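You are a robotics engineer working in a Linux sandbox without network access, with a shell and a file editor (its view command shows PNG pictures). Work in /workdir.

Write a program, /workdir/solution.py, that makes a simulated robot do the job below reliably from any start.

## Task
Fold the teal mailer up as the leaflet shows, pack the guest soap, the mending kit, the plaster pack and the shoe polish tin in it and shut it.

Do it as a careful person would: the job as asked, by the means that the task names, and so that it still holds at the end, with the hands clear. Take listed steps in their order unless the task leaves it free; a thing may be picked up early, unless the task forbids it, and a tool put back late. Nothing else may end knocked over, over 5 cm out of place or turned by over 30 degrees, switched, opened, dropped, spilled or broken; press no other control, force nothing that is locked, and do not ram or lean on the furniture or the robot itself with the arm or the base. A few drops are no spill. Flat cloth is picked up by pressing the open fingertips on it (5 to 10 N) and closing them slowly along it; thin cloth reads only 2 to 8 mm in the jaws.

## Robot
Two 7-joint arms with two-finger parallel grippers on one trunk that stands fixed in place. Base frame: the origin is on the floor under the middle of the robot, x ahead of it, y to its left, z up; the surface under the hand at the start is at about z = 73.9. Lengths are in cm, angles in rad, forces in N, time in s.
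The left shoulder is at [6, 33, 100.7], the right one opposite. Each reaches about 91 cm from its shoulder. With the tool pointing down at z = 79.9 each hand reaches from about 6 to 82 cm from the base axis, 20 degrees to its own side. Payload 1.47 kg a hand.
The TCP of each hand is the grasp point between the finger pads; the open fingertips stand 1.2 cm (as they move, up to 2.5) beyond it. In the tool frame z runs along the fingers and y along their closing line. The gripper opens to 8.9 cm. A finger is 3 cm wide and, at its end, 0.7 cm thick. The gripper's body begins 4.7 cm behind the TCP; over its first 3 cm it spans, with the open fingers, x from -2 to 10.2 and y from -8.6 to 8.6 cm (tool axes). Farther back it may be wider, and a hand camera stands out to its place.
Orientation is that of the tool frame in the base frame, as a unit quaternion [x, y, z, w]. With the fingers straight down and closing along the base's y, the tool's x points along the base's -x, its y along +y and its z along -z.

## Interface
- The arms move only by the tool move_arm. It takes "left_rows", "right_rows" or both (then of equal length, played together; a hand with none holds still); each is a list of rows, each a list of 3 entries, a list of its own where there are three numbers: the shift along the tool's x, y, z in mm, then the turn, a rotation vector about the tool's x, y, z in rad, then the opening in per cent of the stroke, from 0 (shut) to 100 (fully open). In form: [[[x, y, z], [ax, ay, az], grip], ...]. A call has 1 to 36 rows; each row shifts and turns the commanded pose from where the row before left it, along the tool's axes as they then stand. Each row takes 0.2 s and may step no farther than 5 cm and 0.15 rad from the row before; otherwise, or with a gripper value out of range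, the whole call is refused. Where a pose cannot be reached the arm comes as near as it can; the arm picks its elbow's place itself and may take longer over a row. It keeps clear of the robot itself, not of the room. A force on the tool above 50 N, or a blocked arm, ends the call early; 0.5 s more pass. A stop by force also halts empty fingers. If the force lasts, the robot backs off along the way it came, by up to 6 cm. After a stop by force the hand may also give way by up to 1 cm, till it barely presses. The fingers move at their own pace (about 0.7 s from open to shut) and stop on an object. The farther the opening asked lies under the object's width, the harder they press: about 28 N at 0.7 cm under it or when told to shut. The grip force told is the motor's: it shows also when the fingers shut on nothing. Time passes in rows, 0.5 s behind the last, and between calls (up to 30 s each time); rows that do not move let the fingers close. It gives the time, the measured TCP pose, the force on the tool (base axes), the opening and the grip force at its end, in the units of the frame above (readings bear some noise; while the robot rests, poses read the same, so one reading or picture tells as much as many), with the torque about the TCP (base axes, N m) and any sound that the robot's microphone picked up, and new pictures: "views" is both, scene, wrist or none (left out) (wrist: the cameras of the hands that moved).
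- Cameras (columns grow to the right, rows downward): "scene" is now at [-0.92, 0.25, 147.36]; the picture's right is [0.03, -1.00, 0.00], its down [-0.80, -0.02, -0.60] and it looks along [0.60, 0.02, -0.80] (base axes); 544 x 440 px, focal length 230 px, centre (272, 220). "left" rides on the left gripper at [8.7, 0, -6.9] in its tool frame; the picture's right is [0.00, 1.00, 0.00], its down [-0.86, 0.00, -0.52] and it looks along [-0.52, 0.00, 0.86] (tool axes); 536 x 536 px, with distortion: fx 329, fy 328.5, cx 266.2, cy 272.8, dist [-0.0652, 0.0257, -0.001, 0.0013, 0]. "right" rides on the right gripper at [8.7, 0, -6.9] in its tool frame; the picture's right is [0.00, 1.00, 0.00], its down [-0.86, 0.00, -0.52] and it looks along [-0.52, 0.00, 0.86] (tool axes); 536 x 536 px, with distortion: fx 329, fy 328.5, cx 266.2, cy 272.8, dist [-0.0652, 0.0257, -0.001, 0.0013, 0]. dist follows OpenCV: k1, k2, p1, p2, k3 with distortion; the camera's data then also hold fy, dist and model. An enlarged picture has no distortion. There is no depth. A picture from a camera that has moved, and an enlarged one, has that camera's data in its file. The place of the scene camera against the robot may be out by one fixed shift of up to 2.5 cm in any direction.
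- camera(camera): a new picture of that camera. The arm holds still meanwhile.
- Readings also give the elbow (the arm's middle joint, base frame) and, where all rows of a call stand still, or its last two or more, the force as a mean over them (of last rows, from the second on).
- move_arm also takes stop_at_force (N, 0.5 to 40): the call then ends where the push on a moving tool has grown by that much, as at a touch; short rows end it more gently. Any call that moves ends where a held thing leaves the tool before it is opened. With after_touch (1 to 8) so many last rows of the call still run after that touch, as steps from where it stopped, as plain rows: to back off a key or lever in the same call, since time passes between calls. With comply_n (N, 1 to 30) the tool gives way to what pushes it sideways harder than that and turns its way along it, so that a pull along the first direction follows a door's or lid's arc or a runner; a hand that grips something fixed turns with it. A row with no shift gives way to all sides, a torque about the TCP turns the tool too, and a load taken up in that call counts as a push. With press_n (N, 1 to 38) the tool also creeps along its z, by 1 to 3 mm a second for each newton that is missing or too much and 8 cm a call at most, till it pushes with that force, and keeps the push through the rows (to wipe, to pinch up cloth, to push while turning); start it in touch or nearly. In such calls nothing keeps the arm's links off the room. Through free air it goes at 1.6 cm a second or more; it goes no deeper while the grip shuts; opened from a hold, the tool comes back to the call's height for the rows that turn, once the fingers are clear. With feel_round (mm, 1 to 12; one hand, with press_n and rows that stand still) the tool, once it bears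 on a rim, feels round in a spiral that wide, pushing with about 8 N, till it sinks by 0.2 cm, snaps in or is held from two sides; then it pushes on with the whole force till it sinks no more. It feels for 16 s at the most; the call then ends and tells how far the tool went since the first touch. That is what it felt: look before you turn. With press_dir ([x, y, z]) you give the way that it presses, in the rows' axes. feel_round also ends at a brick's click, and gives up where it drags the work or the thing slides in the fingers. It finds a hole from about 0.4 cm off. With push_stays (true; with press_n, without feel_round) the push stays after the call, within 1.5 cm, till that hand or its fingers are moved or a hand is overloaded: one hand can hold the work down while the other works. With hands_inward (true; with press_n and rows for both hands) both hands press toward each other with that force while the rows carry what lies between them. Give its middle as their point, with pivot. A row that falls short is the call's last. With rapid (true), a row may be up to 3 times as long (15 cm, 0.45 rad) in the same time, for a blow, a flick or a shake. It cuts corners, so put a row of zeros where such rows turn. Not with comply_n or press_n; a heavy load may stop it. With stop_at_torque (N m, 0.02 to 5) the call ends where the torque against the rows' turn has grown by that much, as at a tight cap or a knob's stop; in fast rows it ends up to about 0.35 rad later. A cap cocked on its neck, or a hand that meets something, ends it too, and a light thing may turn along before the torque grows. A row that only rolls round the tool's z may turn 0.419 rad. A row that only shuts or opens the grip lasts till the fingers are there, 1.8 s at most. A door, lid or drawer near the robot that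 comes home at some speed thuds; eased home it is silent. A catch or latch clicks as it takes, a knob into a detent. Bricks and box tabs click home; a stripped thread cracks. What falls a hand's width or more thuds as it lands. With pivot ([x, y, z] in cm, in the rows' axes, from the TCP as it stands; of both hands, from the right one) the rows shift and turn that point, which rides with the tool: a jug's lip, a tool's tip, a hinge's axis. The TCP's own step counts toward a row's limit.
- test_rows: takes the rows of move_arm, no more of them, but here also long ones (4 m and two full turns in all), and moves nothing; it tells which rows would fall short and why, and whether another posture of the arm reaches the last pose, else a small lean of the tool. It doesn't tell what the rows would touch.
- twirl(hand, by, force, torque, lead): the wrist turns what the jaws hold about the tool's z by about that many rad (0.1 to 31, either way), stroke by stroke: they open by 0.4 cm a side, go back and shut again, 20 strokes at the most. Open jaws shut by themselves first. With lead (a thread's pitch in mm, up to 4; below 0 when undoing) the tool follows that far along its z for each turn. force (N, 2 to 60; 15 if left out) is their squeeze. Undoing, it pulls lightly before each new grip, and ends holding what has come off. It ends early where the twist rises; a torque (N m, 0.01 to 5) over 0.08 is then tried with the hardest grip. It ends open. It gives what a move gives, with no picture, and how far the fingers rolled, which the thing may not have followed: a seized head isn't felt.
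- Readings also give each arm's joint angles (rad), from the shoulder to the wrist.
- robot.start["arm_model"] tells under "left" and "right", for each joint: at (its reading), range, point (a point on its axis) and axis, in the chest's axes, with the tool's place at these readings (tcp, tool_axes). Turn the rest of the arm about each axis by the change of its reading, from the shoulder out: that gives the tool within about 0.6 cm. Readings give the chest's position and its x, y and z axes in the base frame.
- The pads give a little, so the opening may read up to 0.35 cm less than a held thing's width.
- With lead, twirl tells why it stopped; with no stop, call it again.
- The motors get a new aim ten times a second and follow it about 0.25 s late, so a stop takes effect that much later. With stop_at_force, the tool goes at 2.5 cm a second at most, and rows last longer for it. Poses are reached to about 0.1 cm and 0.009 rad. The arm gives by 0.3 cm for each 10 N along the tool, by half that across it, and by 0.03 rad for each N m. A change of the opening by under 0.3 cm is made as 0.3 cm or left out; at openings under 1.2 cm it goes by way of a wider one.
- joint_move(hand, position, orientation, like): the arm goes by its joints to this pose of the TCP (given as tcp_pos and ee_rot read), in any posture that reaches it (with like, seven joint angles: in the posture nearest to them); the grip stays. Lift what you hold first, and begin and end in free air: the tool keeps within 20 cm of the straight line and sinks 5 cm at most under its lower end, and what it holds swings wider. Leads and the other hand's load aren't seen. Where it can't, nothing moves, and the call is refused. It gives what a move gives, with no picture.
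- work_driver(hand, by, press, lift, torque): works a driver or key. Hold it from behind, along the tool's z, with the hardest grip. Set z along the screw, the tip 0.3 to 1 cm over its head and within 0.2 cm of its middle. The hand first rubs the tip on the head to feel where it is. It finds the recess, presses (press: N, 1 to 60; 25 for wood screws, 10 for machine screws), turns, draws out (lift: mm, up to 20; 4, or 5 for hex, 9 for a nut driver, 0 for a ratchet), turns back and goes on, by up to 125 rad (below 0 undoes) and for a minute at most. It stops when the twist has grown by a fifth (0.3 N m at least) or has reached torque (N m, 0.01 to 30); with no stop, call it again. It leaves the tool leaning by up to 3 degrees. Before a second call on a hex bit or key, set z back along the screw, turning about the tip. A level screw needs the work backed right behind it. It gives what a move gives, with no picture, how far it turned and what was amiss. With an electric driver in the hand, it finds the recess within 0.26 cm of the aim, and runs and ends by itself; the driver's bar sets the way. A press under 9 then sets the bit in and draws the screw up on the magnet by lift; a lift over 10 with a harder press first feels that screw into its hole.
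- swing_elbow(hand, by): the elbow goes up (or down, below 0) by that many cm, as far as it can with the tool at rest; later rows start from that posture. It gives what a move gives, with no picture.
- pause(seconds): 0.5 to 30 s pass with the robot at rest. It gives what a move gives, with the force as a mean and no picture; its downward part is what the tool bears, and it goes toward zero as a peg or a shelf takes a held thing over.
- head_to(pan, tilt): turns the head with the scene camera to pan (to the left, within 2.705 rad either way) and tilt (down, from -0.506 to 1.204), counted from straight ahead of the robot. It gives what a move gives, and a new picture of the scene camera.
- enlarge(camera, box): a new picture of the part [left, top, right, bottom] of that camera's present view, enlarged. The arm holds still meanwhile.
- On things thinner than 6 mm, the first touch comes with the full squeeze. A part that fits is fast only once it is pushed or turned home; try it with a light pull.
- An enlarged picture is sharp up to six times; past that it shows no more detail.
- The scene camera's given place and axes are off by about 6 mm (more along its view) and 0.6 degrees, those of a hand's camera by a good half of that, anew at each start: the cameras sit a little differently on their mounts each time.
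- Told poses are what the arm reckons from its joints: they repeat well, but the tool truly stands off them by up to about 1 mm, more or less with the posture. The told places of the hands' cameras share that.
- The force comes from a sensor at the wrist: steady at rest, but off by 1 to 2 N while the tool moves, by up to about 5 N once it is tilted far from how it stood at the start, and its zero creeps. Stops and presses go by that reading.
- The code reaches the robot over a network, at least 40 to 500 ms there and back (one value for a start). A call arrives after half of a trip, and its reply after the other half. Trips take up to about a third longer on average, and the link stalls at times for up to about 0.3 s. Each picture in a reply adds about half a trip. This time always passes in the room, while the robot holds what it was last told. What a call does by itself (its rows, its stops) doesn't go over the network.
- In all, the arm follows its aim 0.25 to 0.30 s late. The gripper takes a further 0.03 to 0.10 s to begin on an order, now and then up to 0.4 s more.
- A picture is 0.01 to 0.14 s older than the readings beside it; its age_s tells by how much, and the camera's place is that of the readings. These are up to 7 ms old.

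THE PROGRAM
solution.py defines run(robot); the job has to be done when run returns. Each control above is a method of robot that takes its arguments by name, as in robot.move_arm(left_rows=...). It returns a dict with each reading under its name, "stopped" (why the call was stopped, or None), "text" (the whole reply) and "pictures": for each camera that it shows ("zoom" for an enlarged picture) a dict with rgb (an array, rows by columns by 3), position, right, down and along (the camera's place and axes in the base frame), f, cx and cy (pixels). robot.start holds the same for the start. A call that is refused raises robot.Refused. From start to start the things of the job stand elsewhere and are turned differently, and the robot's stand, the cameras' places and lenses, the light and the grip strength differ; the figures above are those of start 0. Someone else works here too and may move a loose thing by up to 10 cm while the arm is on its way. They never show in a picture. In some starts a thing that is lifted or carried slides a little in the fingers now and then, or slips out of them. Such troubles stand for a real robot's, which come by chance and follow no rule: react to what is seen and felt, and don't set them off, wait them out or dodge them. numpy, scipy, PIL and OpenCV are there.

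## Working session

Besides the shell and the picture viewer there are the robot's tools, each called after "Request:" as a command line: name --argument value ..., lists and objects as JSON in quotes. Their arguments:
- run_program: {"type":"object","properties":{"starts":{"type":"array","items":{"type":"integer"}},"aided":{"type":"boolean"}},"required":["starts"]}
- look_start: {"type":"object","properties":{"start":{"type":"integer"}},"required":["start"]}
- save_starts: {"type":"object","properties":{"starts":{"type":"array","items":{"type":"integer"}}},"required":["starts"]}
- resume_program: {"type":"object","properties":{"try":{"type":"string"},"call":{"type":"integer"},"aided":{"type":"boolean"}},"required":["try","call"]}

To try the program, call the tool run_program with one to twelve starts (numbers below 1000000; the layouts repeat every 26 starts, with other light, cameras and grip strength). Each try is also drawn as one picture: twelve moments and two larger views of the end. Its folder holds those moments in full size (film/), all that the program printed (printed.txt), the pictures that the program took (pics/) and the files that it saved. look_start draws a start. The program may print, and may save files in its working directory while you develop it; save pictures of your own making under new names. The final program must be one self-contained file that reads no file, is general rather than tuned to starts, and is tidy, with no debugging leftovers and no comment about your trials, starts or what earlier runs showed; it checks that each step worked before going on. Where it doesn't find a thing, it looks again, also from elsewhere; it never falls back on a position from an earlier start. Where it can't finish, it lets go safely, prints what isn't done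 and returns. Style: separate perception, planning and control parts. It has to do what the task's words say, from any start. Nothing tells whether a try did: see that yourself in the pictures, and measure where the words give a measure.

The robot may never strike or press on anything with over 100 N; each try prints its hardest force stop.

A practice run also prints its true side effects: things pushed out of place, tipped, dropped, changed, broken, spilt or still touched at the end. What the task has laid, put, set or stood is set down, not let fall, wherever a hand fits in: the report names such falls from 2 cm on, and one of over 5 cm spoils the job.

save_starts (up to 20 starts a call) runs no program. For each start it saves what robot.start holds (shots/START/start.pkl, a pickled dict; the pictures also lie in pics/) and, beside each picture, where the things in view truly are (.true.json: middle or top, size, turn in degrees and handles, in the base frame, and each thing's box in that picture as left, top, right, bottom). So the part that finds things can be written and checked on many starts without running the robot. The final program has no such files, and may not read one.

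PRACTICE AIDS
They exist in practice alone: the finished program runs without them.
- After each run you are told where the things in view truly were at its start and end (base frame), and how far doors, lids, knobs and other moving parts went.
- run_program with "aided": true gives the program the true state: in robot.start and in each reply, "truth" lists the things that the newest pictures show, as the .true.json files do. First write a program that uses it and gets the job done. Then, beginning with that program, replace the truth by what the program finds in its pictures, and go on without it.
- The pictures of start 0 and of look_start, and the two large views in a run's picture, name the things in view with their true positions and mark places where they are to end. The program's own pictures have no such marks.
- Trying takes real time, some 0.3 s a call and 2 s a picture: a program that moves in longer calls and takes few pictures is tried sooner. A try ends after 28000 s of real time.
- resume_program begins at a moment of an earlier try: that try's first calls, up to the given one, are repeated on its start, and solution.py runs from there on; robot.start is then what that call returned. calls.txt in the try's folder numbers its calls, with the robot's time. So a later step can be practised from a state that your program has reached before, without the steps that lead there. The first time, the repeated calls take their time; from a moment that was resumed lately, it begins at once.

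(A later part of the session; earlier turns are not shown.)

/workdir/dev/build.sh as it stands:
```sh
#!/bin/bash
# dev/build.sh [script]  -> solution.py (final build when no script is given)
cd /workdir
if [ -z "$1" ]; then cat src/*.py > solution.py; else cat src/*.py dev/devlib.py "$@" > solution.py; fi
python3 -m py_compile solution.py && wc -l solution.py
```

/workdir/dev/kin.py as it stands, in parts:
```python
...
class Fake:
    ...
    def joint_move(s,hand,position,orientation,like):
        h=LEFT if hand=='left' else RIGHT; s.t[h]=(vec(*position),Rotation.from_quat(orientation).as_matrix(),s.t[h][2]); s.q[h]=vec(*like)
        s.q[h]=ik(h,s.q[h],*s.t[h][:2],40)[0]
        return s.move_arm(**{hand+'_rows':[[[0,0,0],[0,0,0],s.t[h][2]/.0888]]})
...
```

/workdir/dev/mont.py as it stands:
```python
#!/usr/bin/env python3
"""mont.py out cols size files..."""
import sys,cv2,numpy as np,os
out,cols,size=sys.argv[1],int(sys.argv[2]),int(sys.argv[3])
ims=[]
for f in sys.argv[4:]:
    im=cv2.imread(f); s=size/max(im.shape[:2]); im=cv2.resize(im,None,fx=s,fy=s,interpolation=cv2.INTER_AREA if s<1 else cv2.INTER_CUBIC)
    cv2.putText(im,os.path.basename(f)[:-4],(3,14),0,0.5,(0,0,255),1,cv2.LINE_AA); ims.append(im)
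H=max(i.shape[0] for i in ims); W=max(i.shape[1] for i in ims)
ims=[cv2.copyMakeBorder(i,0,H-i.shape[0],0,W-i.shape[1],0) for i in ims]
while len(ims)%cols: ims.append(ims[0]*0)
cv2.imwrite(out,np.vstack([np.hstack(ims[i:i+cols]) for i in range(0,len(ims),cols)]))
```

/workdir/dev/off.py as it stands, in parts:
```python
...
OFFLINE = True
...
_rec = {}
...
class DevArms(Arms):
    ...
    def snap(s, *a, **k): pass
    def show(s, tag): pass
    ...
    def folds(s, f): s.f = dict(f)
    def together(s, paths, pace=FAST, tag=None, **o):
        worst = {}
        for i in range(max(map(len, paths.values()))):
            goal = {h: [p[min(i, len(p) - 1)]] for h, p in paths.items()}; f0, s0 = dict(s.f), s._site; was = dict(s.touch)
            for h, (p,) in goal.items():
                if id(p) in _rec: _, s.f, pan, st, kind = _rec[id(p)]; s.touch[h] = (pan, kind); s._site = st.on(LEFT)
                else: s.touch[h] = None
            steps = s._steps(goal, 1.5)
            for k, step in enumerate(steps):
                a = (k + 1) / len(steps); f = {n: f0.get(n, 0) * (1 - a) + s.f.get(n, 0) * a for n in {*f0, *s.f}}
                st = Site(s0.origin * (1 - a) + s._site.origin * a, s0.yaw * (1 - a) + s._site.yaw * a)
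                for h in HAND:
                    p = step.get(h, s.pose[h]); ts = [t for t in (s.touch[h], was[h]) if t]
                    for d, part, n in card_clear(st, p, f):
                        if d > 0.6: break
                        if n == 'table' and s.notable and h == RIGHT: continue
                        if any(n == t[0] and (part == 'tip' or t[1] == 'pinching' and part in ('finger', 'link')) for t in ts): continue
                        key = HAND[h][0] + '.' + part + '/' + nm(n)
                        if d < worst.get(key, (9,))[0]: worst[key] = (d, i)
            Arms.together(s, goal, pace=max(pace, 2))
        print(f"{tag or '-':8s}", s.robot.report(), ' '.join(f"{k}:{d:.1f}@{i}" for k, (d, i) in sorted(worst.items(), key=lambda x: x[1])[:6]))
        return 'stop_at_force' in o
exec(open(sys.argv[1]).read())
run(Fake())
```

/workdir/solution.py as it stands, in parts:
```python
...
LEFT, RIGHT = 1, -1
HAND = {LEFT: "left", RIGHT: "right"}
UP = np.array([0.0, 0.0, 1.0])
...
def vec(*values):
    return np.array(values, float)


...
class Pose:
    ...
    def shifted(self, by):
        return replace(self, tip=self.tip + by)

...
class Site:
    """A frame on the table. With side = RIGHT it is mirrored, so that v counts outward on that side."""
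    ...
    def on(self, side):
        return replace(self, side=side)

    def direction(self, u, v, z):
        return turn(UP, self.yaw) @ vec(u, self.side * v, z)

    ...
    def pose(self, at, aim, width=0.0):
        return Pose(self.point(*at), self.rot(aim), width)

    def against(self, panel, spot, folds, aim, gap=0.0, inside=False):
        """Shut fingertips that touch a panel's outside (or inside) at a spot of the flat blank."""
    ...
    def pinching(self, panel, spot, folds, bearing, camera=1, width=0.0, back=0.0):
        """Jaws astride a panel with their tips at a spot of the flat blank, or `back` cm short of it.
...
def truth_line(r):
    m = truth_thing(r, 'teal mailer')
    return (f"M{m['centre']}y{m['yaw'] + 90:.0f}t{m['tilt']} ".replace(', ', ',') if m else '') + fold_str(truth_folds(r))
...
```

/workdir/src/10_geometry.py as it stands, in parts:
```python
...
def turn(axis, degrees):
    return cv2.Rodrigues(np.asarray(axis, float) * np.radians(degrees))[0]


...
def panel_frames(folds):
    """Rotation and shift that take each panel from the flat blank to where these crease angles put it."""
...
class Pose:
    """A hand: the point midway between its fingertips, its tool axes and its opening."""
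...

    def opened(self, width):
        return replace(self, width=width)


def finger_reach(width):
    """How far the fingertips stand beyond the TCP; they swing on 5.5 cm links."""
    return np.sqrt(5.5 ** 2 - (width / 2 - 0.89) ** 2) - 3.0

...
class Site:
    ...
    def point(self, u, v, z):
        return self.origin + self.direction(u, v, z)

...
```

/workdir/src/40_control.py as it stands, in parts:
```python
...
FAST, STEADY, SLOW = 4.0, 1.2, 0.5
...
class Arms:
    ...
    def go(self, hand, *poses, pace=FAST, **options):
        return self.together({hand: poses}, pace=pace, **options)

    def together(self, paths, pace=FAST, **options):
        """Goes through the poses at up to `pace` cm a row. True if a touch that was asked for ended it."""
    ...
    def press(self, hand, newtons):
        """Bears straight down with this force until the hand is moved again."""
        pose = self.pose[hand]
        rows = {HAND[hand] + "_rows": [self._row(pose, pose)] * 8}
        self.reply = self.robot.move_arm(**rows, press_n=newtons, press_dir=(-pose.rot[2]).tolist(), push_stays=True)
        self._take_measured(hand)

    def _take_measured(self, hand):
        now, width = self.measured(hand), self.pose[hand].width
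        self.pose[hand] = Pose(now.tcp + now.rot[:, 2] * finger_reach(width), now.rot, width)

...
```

Request:
run_program --starts '[0]' --aided true

```text
start 0: the program ran to its end; ended at 71 s after 33 calls; force stops 0; side effects: none; picture: runs/017_start0/film.png
truly, at the start (base frame, cm): teal mailer middle [50.1, 3.7, 74.0], turned -86.0 degrees; guest soap middle [52.0, 36.0, 74.8], turned 112.0 degrees; teal mailer inside top [50.5, 3.7, 74.2], turned -86.0 degrees; mending kit middle [61.9, 24.0, 74.7], turned 136.0 degrees; plaster pack middle [44.0, -29.6, 74.7], turned -74.0 degrees; shoe polish tin middle [64.4, -31.6, 74.7], turned -98.0 degrees; teal mailer left inner wall middle [48.8, 23.0, 74.0], turned to 0.0 degrees (shut 90.0, open 0.0); teal mailer left wall top middle [49.0, 19.7, 74.0], turned to 0.0 degrees (shut 90.0, open 0.0); teal mailer left outer wall middle [49.2, 16.3, 74.0], turned to -0.0 degrees (shut 90.0, open 0.0); teal mailer left front ear middle [41.0, 14.7, 74.0], turned to -0.0 degrees (shut 90.0, open 0.0); teal mailer left back ear middle [57.6, 15.9, 74.0], turned to 0.0 degrees (shut 90.0, open 0.0); teal mailer left lid wing middle [66.1, 15.5, 74.0], turned to 0.0 degrees (shut 90.0, open 0.0); teal mailer front wall middle [41.7, 3.1, 74.0], turned to 0.0 degrees (shut 90.0, open 0.0); teal mailer right front ear middle [42.7, -8.5, 74.0], turned to -0.0 degrees (shut 90.0, open 0.0); teal mailer back wall middle [58.6, 4.3, 74.0], turned to -0.0 degrees (shut 90.0, open 0.0); teal mailer right wall top middle [51.3, -12.3, 74.0], turned to 0.0 degrees (shut 90.0, open 0.0)
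truly, at the end (base frame, cm): teal mailer middle [50.8, 0.0, 74.1], turned -90.0 degrees; guest soap middle [52.0, 36.0, 74.8], turned 112.0 degrees; teal mailer inside top [51.2, 0.0, 74.2], turned -90.0 degrees; mending kit middle [61.9, 24.0, 74.7], turned 136.0 degrees; plaster pack middle [44.0, -29.6, 74.7], turned -74.0 degrees; shoe polish tin middle [64.4, -31.6, 74.7], turned -98.0 degrees; teal mailer left inner wall middle [50.6, 19.3, 74.1], turned to -0.0 degrees (shut 90.0, open 0.0); teal mailer left wall top middle [50.7, 16.0, 74.1], turned to -0.0 degrees (shut 90.0, open 0.0); teal mailer left front ear middle [43.5, 11.4, 76.6], turned to -19.8 degrees (shut 90.0, open 0.0); teal mailer right inner wall middle [50.9, -19.4, 74.2], turned to -0.0 degrees (shut 90.0, open 0.0); teal mailer left lid wing middle [62.7, 10.8, 82.7], turned to 0.0 degrees (shut 90.0, open 0.0); teal mailer left outer wall middle [50.7, 12.6, 74.1], turned to 0.0 degrees (shut 90.0, open 0.0); teal mailer right lid wing middle [62.4, -10.6, 82.8], turned to 12.2 degrees (shut 90.0, open 0.0); teal mailer right wall top middle [50.9, -16.0, 74.1], turned to -0.0 degrees (shut 90.0, open 0.0); teal mailer right front ear middle [43.7, -11.6, 76.6], turned to -19.6 degrees (shut 90.0, open 0.0); teal mailer left back ear middle [58.4, 11.7, 75.8], turned to 0.1 degrees (shut 90.0, open 0.0)
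truly, parts that move: teal mailer left inner wall turns from 90 (shut) to 0 (open) degrees: 0 at the start, 0 to 0 on the way, -0 at the end; teal mailer left wall top turns from 90 (shut) to 0 (open) degrees: 0 at the start, 0 to 0 on the way, -0 at the end; teal mailer left outer wall turns from 90 (shut) to 0 (open) degrees: -0 at the start, -0 to 0.3 on the way, 0 at the end; teal mailer left front ear turns from 90 (shut) to 0 (open) degrees: -0 at the start, -45.6 to -0 on the way, -19.8 at the end; teal mailer left back ear turns from 90 (shut) to 0 (open) degrees: 0 at the start, 0 to 0.1 on the way, 0.1 at the end; teal mailer left lid wing turns from 90 (shut) to 0 (open) degrees: 0 at the start, 0 to 0 on the way, 0 at the end; teal mailer front wall turns from 90 (shut) to 0 (open) degrees: 0 at the start, 0 to 151.7 on the way, 68.6 at the end; teal mailer right front ear turns from 90 (shut) to 0 (open) degrees: -0 at the start, -45.6 to -0 on the way, -19.6 at the end
dragged t11 lF[0,0,0]w6.00 rF[0,0,0]w0.00 M[46.5,3.3,74.0]y5t0 
err [-0.03, 0.0, -0.06][0.1, -0.1, -0.2] [-0.04, -0.03, 0.06][0.2, -0.0, 0.2]
hold t19 lF[-11,,4,32]w6.28 rF[-1,0,1]w0.00 M[46.6,3.2,74.0]y5t0 
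f130 t24 lF[3,4,28]w6.32 rF[-3,-1,1]w0.00 M[47.5,3.2,74.0]y4t0 B=5 F=121
f145 t25 lF[3,4,30]w6.36 rF[-4,-2,4]w0.00 M[47.5,3.2,74.0]y4t0 B=5 F=136 lFE=-3 rFE=-3
f155 t26 lF[3,4,31]w6.36 rF[-7,-4,10]w0.00 M[47.5,3.2,74.0]y4t0 B=5 F=144 lFE=-20 rFE=-20
f165 t28 lF[6,3,30]w6.52 rF[-14,-7,18]w0.00 M[47.5,3.2,74.0]y4t0 B=5 F=148 lFE=-33 rFE=-33
f175 t29 lF[6,5,32]w6.60 rF[-15,-8,20]w0.00 M[47.5,3.2,74.0]y4t0 B=5 F=152 lFE=-46 rFE=-46
rel t32 lF[2,4,32]w6.40 rF[0,0,0]w0.00 M[47.5,3.2,74.0]y4t0 B=5 F=84 lFE=-20 rFE=-20
off t35 lF[0,0,0]w0.00 rF[0,0,1]w0.00 M[47.1,3.3,74.5]y4t5 B=5 F=84 lFE=-20 rFE=-20
err [-0.15, 0.36, -2.31][-0.7, 0.2, -0.1] [-0.05, -0.02, 0.02][-0.3, 0.0, 0.1]
pinchF t42 lF[0,0,0]w0.28 rF[0,0,0]w0.00 M[46.4,3.2,74.4]y4t4 B=5 F=76 lFE=-20 rFE=-20
lift t48 lF[-1,0,-1]w0.28 rF[0,0,0]w8.80 M[40.1,0.3,85.3]y2t5 B=5 F=44 lFE=-20 rFE=-20
atwing t49 lF[0,0,-1]w0.28 rF[0,-1,0]w8.80 M[40.2,0.3,85.3]y2t5 B=5 F=44 lFE=-20 rFE=-20
pinchW t51 lF[-2,1,0]w0.28 rF[2,-1,0]w0.32 M[40.1,0.3,86.1]y2t3 B=4 F=52 LID=-4 lFE=-20 rFE=-20 rW=2
b90 t56 lF[-7,8,-1]w0.32 rF[4,-6,18]w0.32 M[50.7,0.5,74.2]y1t1 B=70 F=72 LID=21 lFE=-20 rFE=-20 rW=2
b110 t57 lF[-7,8,1]w0.32 rF[5,-6,26]w0.40 M[50.7,0.5,74.2]y1t1 B=81 F=72 LID=21 lFE=-20 rW=4
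b120 t58 lF[-8,8,1]w0.32 rF[3,-8,31]w0.60 M[50.7,0.5,74.2]y1t1 B=83 F=72 LID=22 lFE=-20 rW=8
b130 t59 lF[-8,8,2]w0.32 rF[4,-6,26]w1.16 M[50.7,0.5,74.2]y1t1 B=78 F=72 LID=37 lFE=-20 rW=14
b140 t60 lF[-7,8,1]w0.32 rF[5,-4,20]w1.76 M[50.7,0.5,74.2]y1t1 B=73 F=72 lFE=-20 rFE=-20 rW=23
b150 t61 lF[-7,7,1]w0.32 rF[5,-3,18]w2.12 M[50.7,0.4,74.2]y1t1 F=72 LID=64 lFE=-20 rFE=-20 rW=27
b160 t62 lF[-7,7,1]w0.32 rF[5,-2,17]w2.40 M[50.7,0.4,74.2]y1t1 F=72 lFE=-20 rFE=-20 rW=30
b88 t64 lF[-2,4,0]w0.32 rF[3,-4,6]w0.80 M[50.9,0.4,74.4]y2t3 B=53 F=69 LID=54 lFE=-20 rW=11
Roff t66 lF[0,0,0]w0.28 rF[0,0,1]w4.96 M[50.8,0.0,74.4]y1t3 B=38 F=68 lFE=-20 rFE=-20 rW=12
Loff t68 lF[0,0,0]w3.00 rF[0,-1,1]w4.96 M[50.8,0.0,74.1]y0t1 F=69 lFE=-20 rFE=-20 rW=12
end t71 lF[0,0,0]w0.00 rF[0,0,0]w0.00 M[50.8,0.0,74.1]y0t1 lFE=-20 rFE=-20 rW=12
```

```bash
cd /workdir
python3 - <<'E'
s=open('src/40_control.py').read()
s=s.replace('''    def _take_measured(''','''    def ease_off(self, hand):
        """Ends a press, which has left the commanded pose below the true one."""
        self.go(hand, self.pose[hand].shifted(UP * 4.5), pace=STEADY)
        self._take_measured(hand)

    def _take_measured(''')
open('src/40_control.py','w').write(s)
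E
cat > ex/e1.py <<'E'
def park(site, h): return site.on(h).pose((-4, 26, 22), (3, 0, -60))
def front_wall(A, site):
    L, R = site.on(LEFT), site.on(RIGHT); A.notable = True
    hold = L.against('floor', (3.1, 0.5), {}, (0, 28, 0), gap=0.2, inside=True)
    def push(a, **k): return R.against('front', (-10.5, 2.6), {'front': a}, (np.interp(a, (60, 130), (-42, -30)), -5, 0), **k)
    under = push(-12)
    A.together({LEFT: [hold.shifted(UP * 6)] * 3 + [hold], RIGHT: [R.pose((-14, 8, 12), (0, -5, 0)), under.shifted(R.direction(-4, 0, 6)), under.shifted(R.direction(-3, 0, 0))]})
    A.press(LEFT, 30); A.show('hold')
    A.go(RIGHT, under, *[push(a) for a in range(0, 151, 10)], pace=STEADY, tag='f150')
    A.go(RIGHT, push(158), pace=SLOW, tag='f158')
    A.go(RIGHT, *[push(a) for a in range(145, 69, -15)], pace=2, tag='rel')
    A.folds({'front': 80}); A.notable = False
    A.ease_off(LEFT)
    A.together({RIGHT: [R.pose((-11, 6, 12), (-5, -5, 0)), park(site, RIGHT)], LEFT: [L.pose((2, 8, 12), (0, 20, 0))]})
def grip(s, f, **k): return s.pinching('front', (-8.4, 3.2), f, 180, 1, **k)
def back_wall(A, site, work):
    def wing(s, f, **k): return s.on(RIGHT).pinching(('wing', RIGHT), (17.6, 10.4), f, 88, -1, **k)
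    f = {'front': 81}
    A.go(LEFT, grip(site, f, width=4, back=8), grip(site, f, width=4), grip(site, f), tag='pinchF')
    air = Site(vec(46, 0, site.origin[2] + 32.75 * np.sin(np.radians(38))), 0)
    def state(a):
        k = np.clip(a / 95, 0, 1)
        return (Site(air.origin + vec(k, k, np.clip((a - 15) / 80, 0, 1)) * (work.origin - air.origin), 0),
                {'front': np.interp(a, (0, 60), (68, 78)), 'floor': np.interp(a, (0, 70), (-38, 0)), 'back': a, 'lid': min(0, 104 - a), ('wing', RIGHT): np.interp(a, (0, 40, 110), (22, 0, -8))})
    s, f = state(0)
    mid = Site((site.origin + air.origin) / 2, site.yaw / 2)
    A.together({LEFT: [grip(mid, {'front': 75, 'floor': -18}), grip(s, f)], RIGHT: [s.on(RIGHT).pose((10, 26, -3), (10, 40, 0)), wing(s, f, width=5, back=8)]}, tag='lift')
    A.go(RIGHT, wing(s, f, width=5), tag='atwing')
    A.go(RIGHT, wing(s, f, width=2), wing(s, f), wing(s, f), tag='pinchW')
    for angles in (range(10, 51, 10), range(60, 111, 10), (120, 130), (140,), (150,), (130, 110, 88)):
        A.together({LEFT: [grip(*state(a)) for a in angles], RIGHT: [wing(*state(a)) for a in angles]}, pace=2, tag=f'b{angles[-1]}')
    s, f = state(88)
    A.go(RIGHT, wing(s, {**f, 'lid': 15}), wing(s, f), tag='lid')
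    A.go(RIGHT, wing(s, f, width=5), wing(s, f, width=5, back=7), tag='Roff')
    A.go(RIGHT, park(work, RIGHT), tag='end')
def run(robot):
    A = DevArms(robot); site = A.site(); z = site.origin[2]
    A.together({h: [park(site, h)] for h in HAND})
    if not OFFLINE:
        p = site.pose((3.5, 0, -0.1), (0, 0, 0), 6)
        A.go(LEFT, p.shifted(UP * 5), p.shifted(UP)); A.go(LEFT, p, p.shifted(site.direction(-4.5, 0, 0)), pace=SLOW)
        A.go(LEFT, A.pose[LEFT].shifted(UP * 4), tag='dragged'); site = A.site(z)
    front_wall(A, site)
    site = A.site(z)
    back_wall(A, site, Site(vec(52, 0, z), 0))
    A.snap(vec(52, 0, 82), 22); A.reply = robot.camera(camera='right') if not OFFLINE else A.reply
    print(truth_line(A.reply))
E
for x in 39 54; do python3 dev/off.py ex/e1.py $x | cut -c1-120 | sed 's/l.tip.floor:0.2@.//; s/l.tip.table:0.5@.//' | grep -E '\[|hh|\.' ; done; dev/build.sh ex/e1.py
```

```text
f150     hh1.1:conn/body r.finger/front:-0.1@0 
f158     hh0.9:body/body 
rel      hh1.1:conn/body 
b110     r[ J7:0.26] 
b130     r[ J7:0.22] 
b140     r[ J7:0.20] 
b150     r[ J7:0.18] l.body/tuck:0.3@0 l.link/lid:0.5@0 l.body/lid:0.5@0
b88      r[ J7:0.20] 
lid      r[ J7:0.32] 
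f150     hh1.1:conn/body r.finger/front:-0.1@0 
f158     hh0.9:body/body 
rel      hh1.1:conn/body 
b110     r[ J7:0.27] 
b130     r[ J7:0.22] 
b140     r[ J7:0.20] 
b150     r[ J7:0.18] l.body/tuck:0.3@0 l.link/lid:0.5@0 l.body/lid:0.5@0
b88      r[ J7:0.21] 
lid      r[ J7:0.32] 
369 solution.py
```

```bash
cd /workdir && sed -i "s/(3.1, 0.5), {}, (0, 28, 0)/(3.1, 1.5), {}, (0, 30, 0)/; s/(-42, -30)), -5, 0)/(-42, -36)), -3, 0)/; s/104 - a/100 - a/" ex/e1.py && for x in 39 54; do python3 dev/off.py ex/e1.py $x | cut -c1-120 | sed 's/l.tip.floor:0.2@.//; s/l.tip.table:0.5@.//' | grep -E 'SING|hh|/' ; done; dev/build.sh ex/e1.py
```

```text
f150     hh2.6:body/body r.finger/front:-0.1@0 
f158     hh2.2:body/body 
rel      hh2.8:body/body 
f150     hh2.6:body/body r.finger/front:-0.1@0 
f158     hh2.2:body/body 
rel      hh2.8:body/body 
369 solution.py
```

Request:
run_program --starts '[0]' --aided true

```text
start 0: the program ran to its end; ended at 65 s after 26 calls; force stops 0; side effects: guest mailer front is still touched; picture: runs/018_start0/film.png
truly, at the start (base frame, cm): teal mailer middle [50.1, 3.7, 74.0], turned -86.0 degrees; guest soap middle [52.0, 36.0, 74.8], turned 112.0 degrees; teal mailer inside top [50.5, 3.7, 74.2], turned -86.0 degrees; mending kit middle [61.9, 24.0, 74.7], turned 136.0 degrees; plaster pack middle [44.0, -29.6, 74.7], turned -74.0 degrees; shoe polish tin middle [64.4, -31.6, 74.7], turned -98.0 degrees; teal mailer left inner wall middle [48.8, 23.0, 74.0], turned to 0.0 degrees (shut 90.0, open 0.0); teal mailer left wall top middle [49.0, 19.7, 74.0], turned to 0.0 degrees (shut 90.0, open 0.0); teal mailer left outer wall middle [49.2, 16.3, 74.0], turned to -0.0 degrees (shut 90.0, open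 0.0); teal mailer left front ear middle [41.0, 14.7, 74.0], turned to -0.0 degrees (shut 90.0, open 0.0); teal mailer left back ear middle [57.6, 15.9, 74.0], turned to 0.0 degrees (shut 90.0, open 0.0); teal mailer left lid wing middle [66.1, 15.5, 74.0], turned to 0.0 degrees (shut 90.0, open 0.0); teal mailer front wall middle [41.7, 3.1, 74.0], turned to 0.0 degrees (shut 90.0, open 0.0); teal mailer right front ear middle [42.7, -8.5, 74.0], turned to -0.0 degrees (shut 90.0, open 0.0); teal mailer back wall middle [58.6, 4.3, 74.0], turned to -0.0 degrees (shut 90.0, open 0.0); teal mailer right wall top middle [51.3, -12.3, 74.0], turned to 0.0 degrees (shut 90.0, open 0.0)
truly, at the end (base frame, cm): teal mailer middle [51.6, 0.0, 74.9], turned -90.0 degrees; guest soap middle [52.0, 36.0, 74.8], turned 112.0 degrees; teal mailer inside top [52.0, 0.0, 75.0], turned -90.0 degrees; mending kit middle [61.9, 24.0, 74.7], turned 136.0 degrees; plaster pack middle [44.0, -29.6, 74.7], turned -74.0 degrees; shoe polish tin middle [64.4, -31.6, 74.7], turned -98.0 degrees; teal mailer front wall middle [45.6, 0.0, 78.7], turned to 68.7 degrees (shut 90.0, open 0.0); teal mailer left front ear middle [45.5, 11.6, 78.6], turned to -4.4 degrees (shut 90.0, open 0.0); teal mailer left outer wall middle [51.6, 12.7, 74.9], turned to 0.0 degrees (shut 90.0, open 0.0); teal mailer back wall middle [58.7, 0.0, 76.5], turned to 64.1 degrees (shut 90.0, open 0.0); teal mailer right front ear middle [45.4, -11.6, 78.6], turned to -4.4 degrees (shut 90.0, open 0.0); teal mailer left wall top middle [51.6, 16.0, 74.9], turned to 0.1 degrees (shut 90.0, open 0.0); teal mailer left back ear middle [58.6, 11.6, 76.4], turned to -0.9 degrees (shut 90.0, open 0.0); teal mailer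 right outer wall middle [51.5, -12.6, 74.9], turned to 0.1 degrees (shut 90.0, open 0.0); teal mailer left inner wall middle [51.6, 19.4, 74.9], turned to -0.0 degrees (shut 90.0, open 0.0); teal mailer lid middle [63.4, 0.0, 83.3], turned to 1.0 degrees (shut 90.0, open 0.0)
truly, parts that move: teal mailer left inner wall turns from 90 (shut) to 0 (open) degrees: 0 at the start, 0 to 0 on the way, -0 at the end; teal mailer left wall top turns from 90 (shut) to 0 (open) degrees: 0 at the start, 0 to 0.1 on the way, 0.1 at the end; teal mailer left outer wall turns from 90 (shut) to 0 (open) degrees: -0 at the start, -0 to 0.1 on the way, 0 at the end; teal mailer left front ear turns from 90 (shut) to 0 (open) degrees: -0 at the start, -17.1 to -0 on the way, -4.4 at the end; teal mailer left back ear turns from 90 (shut) to 0 (open) degrees: 0 at the start, -0.9 to 0 on the way, -0.9 at the end; teal mailer left lid wing turns from 90 (shut) to 0 (open) degrees: 0 at the start, 0 to 0 on the way, 0 at the end; teal mailer front wall turns from 90 (shut) to 0 (open) degrees: 0 at the start, 0 to 143 on the way, 68.7 at the end; teal mailer right front ear turns from 90 (shut) to 0 (open) degrees: -0 at the start, -17.1 to -0 on the way, -4.4 at the end
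dragged t11 lF[0,0,0]w6.00 rF[0,0,-1]w0.00 M[46.6,3.3,74.0]y5t0 
hold t18 lF[-12,,5,31]w0.00 rF[-1,0,1]w0.00 M[46.7,3.2,74.0]y5t0 
f150 t23 lF[-5,4,29]w0.00 rF[-4,-2,7]w0.00 M[47.1,3.2,74.0]y6t0 F=139 lFE=-7 rFE=-7
f158 t24 lF[-5,4,29]w0.00 rF[-5,-2,9]w0.00 M[47.1,3.2,74.0]y6t0 F=143 lFE=-17 rFE=-17
rel t26 lF[-5,4,29]w0.00 rF[0,0,0]w0.00 M[47.1,3.2,74.0]y6t0 F=76 lFE=-4 rFE=-4
pinchF t36 lF[0,0,0]w0.28 rF[0,0,0]w0.00 M[47.0,3.2,74.0]y6t0 F=81 lFE=-4 rFE=-4
lift t41 lF[0,0,0]w0.28 rF[0,-1,1]w4.96 M[44.7,0.0,90.8]y0t38 F=68 lFE=-4 rFE=-4
atwing t42 lF[0,0,-1]w0.28 rF[0,-1,1]w4.96 M[44.8,0.0,90.8]y0t38 F=68 lFE=-4 rFE=-4
pinchW t44 lF[0,1,0]w0.32 rF[0,-2,0]w0.32 M[44.8,0.0,90.9]y0t38 F=68 lFE=-4 rFE=-4 rW=22
b50 t48 lF[-7,2,-2]w0.32 rF[7,-3,3]w0.28 M[48.6,0.1,85.3]y-1t3 B=17 F=92 LID=19 lFE=-4 rFE=-4
b110 t52 lF[-5,2,2]w0.32 rF[4,-3,2]w0.32 M[51.7,0.0,74.0]y-1t0 B=102 F=79 lFE=-4 rW=-8
b130 t53 lF[-4,3,2]w0.32 rF[3,-5,10]w0.32 M[51.7,0.0,74.0]y-1t0 B=119 F=79 LID=-17 lFE=-4 rFE=-4 rW=-8
b140 t54 lF[-4,3,2]w0.32 rF[-1,-4,12]w0.32 M[51.7,0.0,74.0]y-1t0 B=132 F=79 LID=-31 lFE=-4 rFE=-4 rW=-8
b150 t55 lF[-4,2,1]w0.32 rF[-2,-6,19]w0.32 M[51.8,0.0,74.0]y-1t0 B=138 F=79 LID=-37 lFE=-4 rBE=-3 rFE=-4 rW=-8
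b88 t57 lF[0,0,0]w0.32 rF[-1,-1,1]w0.32 M[51.7,0.0,75.8]y0t0 B=90 F=78 LID=-3 lFE=-4 rW=-5
lid t59 lF[-1,1,-1]w0.28 rF[1,-2,1]w0.28 M[51.6,0.0,75.8]y0t0 B=87 F=78 lFE=-4 rW=-6
Roff t60 lF[0,0,0]w0.28 rF[0,-1,1]w5.00 M[51.6,0.0,74.9]y0t9 B=65 F=69 lFE=-4 rFE=-4
end t64 lF[0,0,0]w0.28 rF[0,0,0]w0.00 M[51.6,0.0,74.9]y0t9 B=64 F=69 lFE=-4 rFE=-4
M[51.6,0.0,74.9]y0t9 B=64 F=69 lFE=-4 rFE=-4
```

```bash
cd /workdir && python3 - <<'E'
s=open('src/10_geometry.py').read()
s=s.replace('''    def opened(self, width):
        return replace(self, width=width)
''','''    def opened(self, width):
        return replace(self, width=width)

    def turned(self, about, axis, degrees):
        rot = turn(axis, degrees)
        return replace(self, tip=about + rot @ (self.tip - about), rot=rot @ self.rot)
''')
open('src/10_geometry.py','w').write(s)
s=open('ex/e1.py').read()
s=s.replace("(-8.4, 3.2), f, 180, 1,","(-8.4, 6), f, 176, -1,").replace("push(158), pace=SLOW, tag='f158'","push(158), push(166), pace=SLOW, tag='f166'")
s=s.replace("(140,), (150,), (130, 110, 88))","(140, 150), (160,), (140, 120, 100))")
s=s.replace("""    s, f = state(88)
    A.go(RIGHT, wing(s, {**f, 'lid': 15}), wing(s, f), tag='lid')
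""","""    s, f = work, {'front': 78, 'back': 80}
    A.go(RIGHT, wing(s, {**f, 'lid': 15}), wing(s, f), tag='lid')
""")
i=s.index('def run(robot)')
open('ex/lib.py','w').write(s[:i]+'''
def ears(A, site, h):
    S = site.on(h); f = {'front': 84, 'back': 75}
    for name, spot, aims in (('back ear', (7.0, 13.0), ((-15, 22, 36), (40, 8, 36), (90, -8, 20), (160, -16, 8))), ('front ear', (-8.4, 13.0), ((-20, -10, 15), (90, 0, 15), (160, 8, 12)))):
        T = np.array(aims, float).T
        def at(a, **k): return S.against((name, h), spot, {**f, (name, h): a}, (np.interp(a, T[0], T[1]), np.interp(a, T[0], T[2]), -175), **k)
        first = at(-20)
        A.go(h, first.shifted(S.direction(0, 8, 8)), first.shifted(S.direction(0, 3, 1)), first)
        A.go(h, *[at(a) for a in range(0, 161, 20)], pace=STEADY, tag=name + '160')
        A.go(h, at(175), pace=SLOW, tag=name + '175')
        A.go(h, *[at(a) for a in (150, 120, 90, 70)], pace=2, tag='rel')
        f[name, h] = 82; A.folds(f)
        A.go(h, A.pose[h].shifted(S.direction(0, 6, 7)))
    return f
def side_wall(A, site, h, f):
    S = site.on(h); hold = A.pose[-h]
    rolled = hold.turned(S.point(0, -9.6, 0), site.direction(h, 0, 0), 7)
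    def st(outer, roll): return {**f, ('outer', h): outer, ('top', h): roll / 2, ('inner', h): roll / 2}
    def push(outer, roll, lean): return S.against(('inner', h), (-0.6, 20.4), st(outer, roll), (-3, lean, -180))
    under = S.pose((-0.6, 21.4, 0.8), (-3, 38, -180))
    A.together({h: [under.shifted(S.direction(0, 4, 6)), under.shifted(S.direction(0, 3, 0))], -h: [rolled]}, tag='rolled')
    A.folds(st(16, 0))
    A.go(h, under, push(12, 0, 38), pace=STEADY, tag='under')
    A.together({h: [push(25, 4, 38)], -h: [hold]}, pace=SLOW, tag='down')
    A.go(h, *[push(a, 8, np.interp(a, (25, 90), (38, 25))) for a in (35, 45, 55, 65, 75, 85, 90)], pace=STEADY, tag='up')
    A.snap(S.point(0, 8, 5), 14)
    def jaws(roll, lean, width, lever):
        rot, shift = panel_frames(st(90, roll))['inner', h]
        tool = S.rot((-3, lean, -180)); out = tool[:, 1] * np.sign(tool[:, 1] @ S.direction(0, 1, 0))
        p = Pose(site.point(*(rot @ vec(-0.6, h * (16.35 + lever), 0) + shift)) + out * (width / 2 + 0.65 * (roll < 90 - lean)), tool, width)
        if OFFLINE: _rec[id(p)] = (p, st(90, roll), ('inner', h), site, 'pinching')
        return p
    A.go(h, push(90, 25, 18), jaws(45, 12, 1.5, 4), jaws(65, 10, 4, 4), jaws(85, 10, 6.5, 4), jaws(100, 10, 7, 3.8), pace=SLOW, tag='r100')
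    A.go(h, jaws(115, 8, 5.5, 3.7), jaws(130, 5, 4, 3.6), pace=SLOW, tag='r130')
    A.go(h, jaws(145, 2, 3.1, 3.6), jaws(160, 0, 2.2, 3.6), pace=.3, tag='r160')
    A.go(h, jaws(170, 0, 1.6, 3.6), jaws(180, 0, 0.97, 3.6).opened(0.5), pace=.3, tag='r180')
    A.snap(S.point(0, 8, 5), 14)
    A.go(h, A.pose[h].opened(3), tag='open')
''')
open('ex/e1.py','w').write(s[i:].replace("    A.snap(vec(52, 0, 82), 22); A.reply = robot.camera(camera='right') if not OFFLINE else A.reply\n    print(truth_line(A.reply))\n","""    work = Site(vec(52, 0, z), 0)
    A.go(LEFT, grip(work, {'front': 84, 'back': 75}))
    f = ears(A, work, RIGHT); f['front'] = 89
    A.go(LEFT, grip(work, f))
    side_wall(A, work, RIGHT, f)
"""))
s=open('dev/off.py').read()
s=s.replace("exec(open(sys.argv[1]).read())","exec(open('/workdir/ex/lib.py').read()); exec(open(sys.argv[1]).read())")
s=s.replace("if d > 0.6: break","if d > 0.6: break\n                        if part == 'tip' and n in ('floor', 'table') and d > 0.15: continue")
open('dev/off.py','w').write(s)
E
sed -i 's#dev/devlib.py "$@"#dev/devlib.py ex/lib.py "$@"#' dev/build.sh
python3 dev/off.py ex/e1.py 47 | cut -c1-170 | grep -E '\[|hh|/'
```

```text
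f150     hh2.6:body/body r.finger/front:-0.1@0
f166     hh1.9:body/body 
rel      hh2.8:body/body 
pinchF   l[ SING0.33] 
b110     l[ SING0.31] r[ J7:0.34] 
b130     l[ SING0.32] r[ J7:0.29] 
b150     l[ SING0.32] r[ J7:0.25] 
b160     l[ SING0.32] r[ J7:0.23] l.link/lid:0.4@0 l.body/wingL:0.5@0 l.body/lid:0.5@0 l.body/tuck:0.6@0
b100     l[ SING0.32] r[ J7:0.25] 
-        r[ J7:0.04] r.finger/back earR:-0.1@2 r.tip/table:-0.0@2
back ear160 r[ J7:0.08 SING0.24] hh4.5:conn/body r.link/wingR:-0.1@1 r.body/wingR:-0.1@3 r.finger/back earR:-0.0@0
back ear175 r[ SING0.28] hh4.7:conn/body r.tip/back:0.4@0
rel      r[ J7:0.24 SING0.25] hh5.2:conn/body r.finger/back earR:0.2@3
-        r[ J7:0.18] 
-        r[ J7:0.18 SING0.13 JUMP0.5] r.finger/front earR:-0.0@2
front ear160 r[ SING0.20] hh4.3:conn/body r.finger/front earR:0.0@3
front ear175 hh3.5:conn/body r.tip/front:0.3@0 r.finger/front earR:0.4@0
rel      hh5.0:conn/body r.finger/front earR:0.1@3
-        r[ J7:0.06] 
rolled   r[ J7:0.05] l.finger/front:-0.1@1 l.tip/front:-0.1@1
under    r[ J7:0.09] l.finger/front:-0.1@0 l.tip/front:-0.1@0 r.finger/innerR:-0.1@1 r.tip/innerR:0.5@0
down     r[ J7:0.13] l.finger/front:-0.1@0 l.tip/front:-0.1@0 r.finger/innerR:-0.1@0
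up       r[ J7:0.16] l.finger/front:-0.1@0 l.tip/front:-0.1@0 r.finger/innerR:-0.1@0
r100     hh3.9:conn/link l.finger/front:-0.1@0 l.tip/front:-0.1@0
r130     hh4.1:conn/link l.finger/front:-0.1@0 l.tip/front:-0.1@0 r.tip/front earR:0.1@1 r.finger/front earR:0.4@1 r.tip/outerR:0.4@1 r.tip/back earR:0.5@1
r160     hh4.4:conn/body l.finger/front:-0.1@0 l.tip/front:-0.1@0 r.tip/front earR:-0.1@1 r.finger/front earR:-0.1@1 r.finger/outerR:0.0@1 r.tip/outerR:0.0@1
r180     hh4.7:conn/body l.finger/front:-0.1@0 l.tip/front:-0.1@0 r.tip/front earR:-0.1@1 r.finger/topR:-0.1@1 r.finger/front earR:-0.1@1 r.tip/outerR:-0.1@1
open     hh5.0:conn/body l.finger/front:-0.1@0 l.tip/front:-0.1@0 r.tip/innerR:0.4@0
```

```bash
cd /workdir && sed -i "s/np.interp(a, T\[0\], T\[2\]), -175)/np.interp(a, T[0], T[2]), 90)/; s/((-15, 22, 36), (40, 8, 36), (90, -8, 20), (160, -16, 8))/((-15, 20, 34), (30, 5, 34), (90, -14, 22), (160, -20, 5))/; s/(-8.4, 13.0), ((-20, -10, 15), (90, 0, 15), (160, 8, 12))/(-8.4, 13.0), ((-20, -8, 10), (90, 0, 10), (160, 6, 10))/; s/(7.0, 13.0)/(7.5, 13.0)/" ex/lib.py && python3 dev/off.py ex/e1.py 47 | cut -c1-170 | grep -A9 -B1 'back ear160'; dev/build.sh ex/e1.py
```

```text
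-         r.finger/back earR:-0.0@2 r.body/wingR:0.2@2
back ear160 r[ SING0.12] hh3.4:conn/conn r.finger/back earR:-0.0@1 r.body/wingR:0.1@3
back ear175 r[ SING0.19] hh4.1:conn/conn r.link/lid:0.2@0 r.tip/back:0.3@0 r.finger/back earR:0.4@0
rel      r[ SING0.11] hh3.9:conn/conn r.finger/back earR:0.4@3
-         
-        r[ SING0.25] r.finger/front earR:-0.1@2
front ear160 r[ SING0.30] hh3.5:conn/conn r.finger/front earR:-0.1@0
front ear175 hh2.6:conn/conn r.finger/front earR:0.1@0 r.tip/front:0.3@0 r.finger/front:0.5@0
rel      hh4.1:conn/conn r.finger/front earR:0.1@0
-         
-         
414 solution.py
```

Request:
run_program --starts '[0]' --aided true

```text
start 0: the program ran to its end; ended at 127 s after 48 calls; force stops 0; side effects: guest mailer front is still touched; guest mailer right inner is still touched; picture: runs/019_start0/film.png
truly, at the start (base frame, cm): teal mailer middle [50.1, 3.7, 74.0], turned -86.0 degrees; guest soap middle [52.0, 36.0, 74.8], turned 112.0 degrees; teal mailer inside top [50.5, 3.7, 74.2], turned -86.0 degrees; mending kit middle [61.9, 24.0, 74.7], turned 136.0 degrees; plaster pack middle [44.0, -29.6, 74.7], turned -74.0 degrees; shoe polish tin middle [64.4, -31.6, 74.7], turned -98.0 degrees; teal mailer left inner wall middle [48.8, 23.0, 74.0], turned to 0.0 degrees (shut 90.0, open 0.0); teal mailer left wall top middle [49.0, 19.7, 74.0], turned to 0.0 degrees (shut 90.0, open 0.0); teal mailer left outer wall middle [49.2, 16.3, 74.0], turned to -0.0 degrees (shut 90.0, open 0.0); teal mailer left front ear middle [41.0, 14.7, 74.0], turned to -0.0 degrees (shut 90.0, open 0.0); teal mailer left back ear middle [57.6, 15.9, 74.0], turned to 0.0 degrees (shut 90.0, open 0.0); teal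 mailer left lid wing middle [66.1, 15.5, 74.0], turned to 0.0 degrees (shut 90.0, open 0.0); teal mailer front wall middle [41.7, 3.1, 74.0], turned to 0.0 degrees (shut 90.0, open 0.0); teal mailer right front ear middle [42.7, -8.5, 74.0], turned to -0.0 degrees (shut 90.0, open 0.0); teal mailer back wall middle [58.6, 4.3, 74.0], turned to -0.0 degrees (shut 90.0, open 0.0); teal mailer right wall top middle [51.3, -12.3, 74.0], turned to 0.0 degrees (shut 90.0, open 0.0)
truly, at the end (base frame, cm): teal mailer middle [52.0, 0.0, 74.0], turned -91.0 degrees; guest soap middle [52.0, 36.0, 74.8], turned 112.0 degrees; teal mailer inside top [52.4, 0.0, 74.2], turned -91.0 degrees; mending kit middle [61.9, 24.0, 74.7], turned 136.0 degrees; plaster pack middle [44.0, -29.6, 74.7], turned -74.0 degrees; shoe polish tin middle [64.4, -31.6, 74.7], turned -98.0 degrees; teal mailer right wall top middle [51.9, -9.4, 80.4], turned to 35.6 degrees (shut 90.0, open 0.0); teal mailer right inner wall middle [51.9, -7.4, 78.3], turned to 106.3 degrees (shut 90.0, open 0.0); teal mailer right outer wall middle [51.9, -9.6, 77.1], turned to 88.9 degrees (shut 90.0, open 0.0); teal mailer right front ear middle [48.8, -9.2, 77.0], turned to 89.4 degrees (shut 90.0, open 0.0); teal mailer left front ear middle [46.3, 11.7, 76.9], turned to -9.7 degrees (shut 90.0, open 0.0); teal mailer right back ear middle [56.7, -9.3, 77.7], turned to 89.4 degrees (shut 90.0, open 0.0); teal mailer front wall middle [46.5, 0.1, 77.0], turned to 89.0 degrees (shut 90.0, open 0.0); teal mailer left outer wall middle [52.1, 12.7, 74.1], turned to 0.7 degrees (shut 90.0, open 0.0); teal mailer right lid wing middle [61.3, -9.5, 84.9], turned to 64.9 degrees (shut 90.0, open 0.0); teal mailer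 back wall middle [58.9, 0.0, 76.7], turned to 59.8 degrees (shut 90.0, open 0.0)
truly, parts that move: teal mailer left inner wall turns from 90 (shut) to 0 (open) degrees: 0 at the start, 0 to 0.1 on the way, 0.1 at the end; teal mailer left wall top turns from 90 (shut) to 0 (open) degrees: 0 at the start, 0 to 2.6 on the way, 1.3 at the end; teal mailer left outer wall turns from 90 (shut) to 0 (open) degrees: -0 at the start, -0.5 to 2.7 on the way, 0.7 at the end; teal mailer left front ear turns from 90 (shut) to 0 (open) degrees: -0 at the start, -26.2 to -0 on the way, -9.7 at the end; teal mailer left back ear turns from 90 (shut) to 0 (open) degrees: 0 at the start, -0.7 to 0 on the way, -0.6 at the end; teal mailer left lid wing turns from 90 (shut) to 0 (open) degrees: 0 at the start, 0 to 0 on the way, 0 at the end; teal mailer front wall turns from 90 (shut) to 0 (open) degrees: 0 at the start, 0 to 146.6 on the way, 89 at the end; teal mailer right front ear turns from 90 (shut) to 0 (open) degrees: -0 at the start, -26.2 to 172 on the way, 89.4 at the end
38 F=68 lFE=-10 rW=22
b50 t48 lF[-6,3,-2]w0.32 rF[6,-4,3]w0.32 M[48.6,0.1,85.4]y-1t4 F=92 LID=21 lFE=-10
b110 t51 lF[-4,3,2]w0.32 rF[4,-2,2]w0.32 M[51.6,-0.1,74.0]y-1t0 F=79 lFE=-10 rW=-8
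b130 t52 lF[-5,3,2]w0.32 rF[2,-4,11]w0.32 M[51.6,-0.1,74.0]y-1t0 F=79 LID=-16 lFE=-10 rW=-8
b150 t54 lF[-3,3,2]w0.32 rF[-1,-5,18]w0.32 M[51.8,0.0,74.0]y-1t0 F=78 LID=-36 lFE=-10 rBE=-2 rFE=-10 rW=-8
b160 t55 lF[-3,3,1]w0.32 rF[-2,-7,29]w0.32 M[51.8,0.0,74.0]y-1t0 F=78 LID=-40 lFE=-10 rBE=-8 rFE=-10 rW=-8
b100 t58 lF[1,-1,0]w0.28 rF[-1,1,1]w0.32 M[52.1,-0.1,74.1]y0t0 F=78 lFE=-10 rW=-7
lid t60 lF[0,0,0]w0.28 rF[0,0,1]w0.28 M[52.0,0.0,74.1]y-1t1 B=79 F=79 lFE=-10
Roff t62 lF[0,1,0]w0.28 rF[0,-1,1]w5.00 M[52.0,0.1,74.0]y0t0 B=71 F=78 lFE=-10
end t65 lF[0,0,0]w0.28 rF[0,0,0]w0.00 M[52.0,0.1,74.0]y0t0 B=70 F=78 lFE=-10 rFE=-10
back ear160 t77 lF[0,3,1]w0.32 rF[0,-2,1]w0.00 M[52.2,0.3,74.0]y1t0 B=73 F=84 lFE=-10 rBE=152 rFE=-10 rW=130
back ear175 t79 lF[0,0,0]w0.32 rF[0,0,1]w0.00 M[52.1,0.0,74.0]y0t0 B=57 F=84 lFE=-10 rBE=163 rFE=-10 rW=65
rel t81 lF[-1,0,1]w0.28 rF[1,-1,0]w0.00 M[52.0,0.0,74.0]y0t0 F=84 lFE=-10 rBE=85 rFE=-10 rW=65
front ear160 t90 lF[-1,1,1]w0.28 rF[1,0,0]w0.00 M[52.0,0.0,74.0]y-1t0 B=57 F=84 lFE=-10 rBE=85 rFE=157 rW=65
front ear175 t92 lF[-1,2,1]w0.32 rF[2,-1,0]w0.00 M[52.0,0.0,74.0]y-1t0 B=57 F=84 lFE=-10 rBE=85 rFE=172
rel t95 lF[0,0,1]w0.28 rF[0,0,0]w0.00 M[52.0,0.0,74.0]y0t0 F=84 lFE=-10 rBE=85 rFE=89 rW=65
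rolled t107 lF[-2,-3,6]w0.32 rF[0,0,0]w0.00 M[52.1,0.2,75.1]y0t5 B=57 F=89 lFE=-10 lOUT=3 lTOP=3
under t108 lF[-2,-2,6]w0.32 rF[0,-1,0]w0.00 M[52.1,0.2,75.1]y0t5 B=57 F=89 lFE=-10 lOUT=3 lTOP=3 rFE=89 rIN=2 rOUT=4 rTOP=2
down t110 lF[0,2,3]w0.32 rF[0,-2,0]w0.00 M[52.1,0.2,74.0]y0t0 F=89 lFE=-10 rBE=85 rFE=89 rIN=8 rOUT=21 rTOP=9
up t114 lF[-1,1,5]w0.28 rF[0,0,0]w0.00 M[52.0,0.1,74.0]y-1t0 F=89 lFE=-10 rBE=88 rFE=89 rIN=6 rOUT=87 rTOP=7 rW=65
r100 t118 lF[-1,2,4]w0.28 rF[0,1,4]w6.92 M[51.9,0.2,74.0]y-1t0 F=89 lFE=-10 rBE=94 rFE=89 rIN=38 rOUT=89 rTOP=58 rW=65
r130 t120 lF[-1,2,3]w0.28 rF[0,0,4]w3.96 M[51.9,0.1,74.0]y-1t0 B=58 F=89 lFE=-10 rBE=87 rFE=89 rIN=83 rOUT=86 rTOP=44 rW=65
r160 t122 lF[-1,1,2]w0.28 rF[-5,0,18]w3.00 M[51.9,0.1,74.0]y0t0 B=58 F=89 lFE=-10 rBE=89 rFE=89 rIN=106 rOUT=89 rTOP=34 rW=65
r180 t124 lF[-2,0,2]w0.28 rF[-3,7,20]w2.76 M[51.9,0.1,74.0]y0t0 B=59 F=89 lFE=-10 rBE=89 rFE=89 rIN=111 rOUT=89 rTOP=32 rW=65
open t126 lF[0,-1,1]w0.28 rF[1,2,2]w2.92 M[52.0,0.0,74.0]y-1t0 B=60 F=89 lFE=-10 rBE=89 rFE=89 rIN=106 rOUT=89 rTOP=36 rW=65
```

```bash
cd /workdir && python3 dev/mont.py /tmp/m.png 3 500 runs/019_start0/pics/*_zoom.png runs/019_start0/film/11*; python3 -c "
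import cv2
a=cv2.imread('runs/019_start0/film.png')[600:1000,760:1160]; m=cv2.imread('/tmp/m.png'); m[:400,1000:1400]=a; cv2.imwrite('/tmp/m.png',m[:,:1400])"; sed -n 24,48p runs/019_start0/calls.txt | tr '\n' ';'
```

```text
24 65.4 s move_arm;25 66.5 s move_arm;26 72.8 s move_arm;27 77.2 s move_arm;28 78.6 s move_arm;29 80.9 s move_arm;30 83.0 s move_arm;31 86.1 s move_arm;32 90.5 s move_arm;33 91.9 s move_arm;34 94.7 s move_arm;35 96.1 s move_arm;36 97.1 s move_arm;37 105.3 s move_arm;38 106.9 s move_arm;39 108.5 s move_arm;40 110.5 s move_arm;41 113.9 s move_arm;42 114.2 s enlarge;43 118.3 s move_arm;44 119.9 s move_arm;45 121.9 s move_arm;46 123.5 s move_arm;47 123.8 s enlarge;48 126.5 s move_arm;
```

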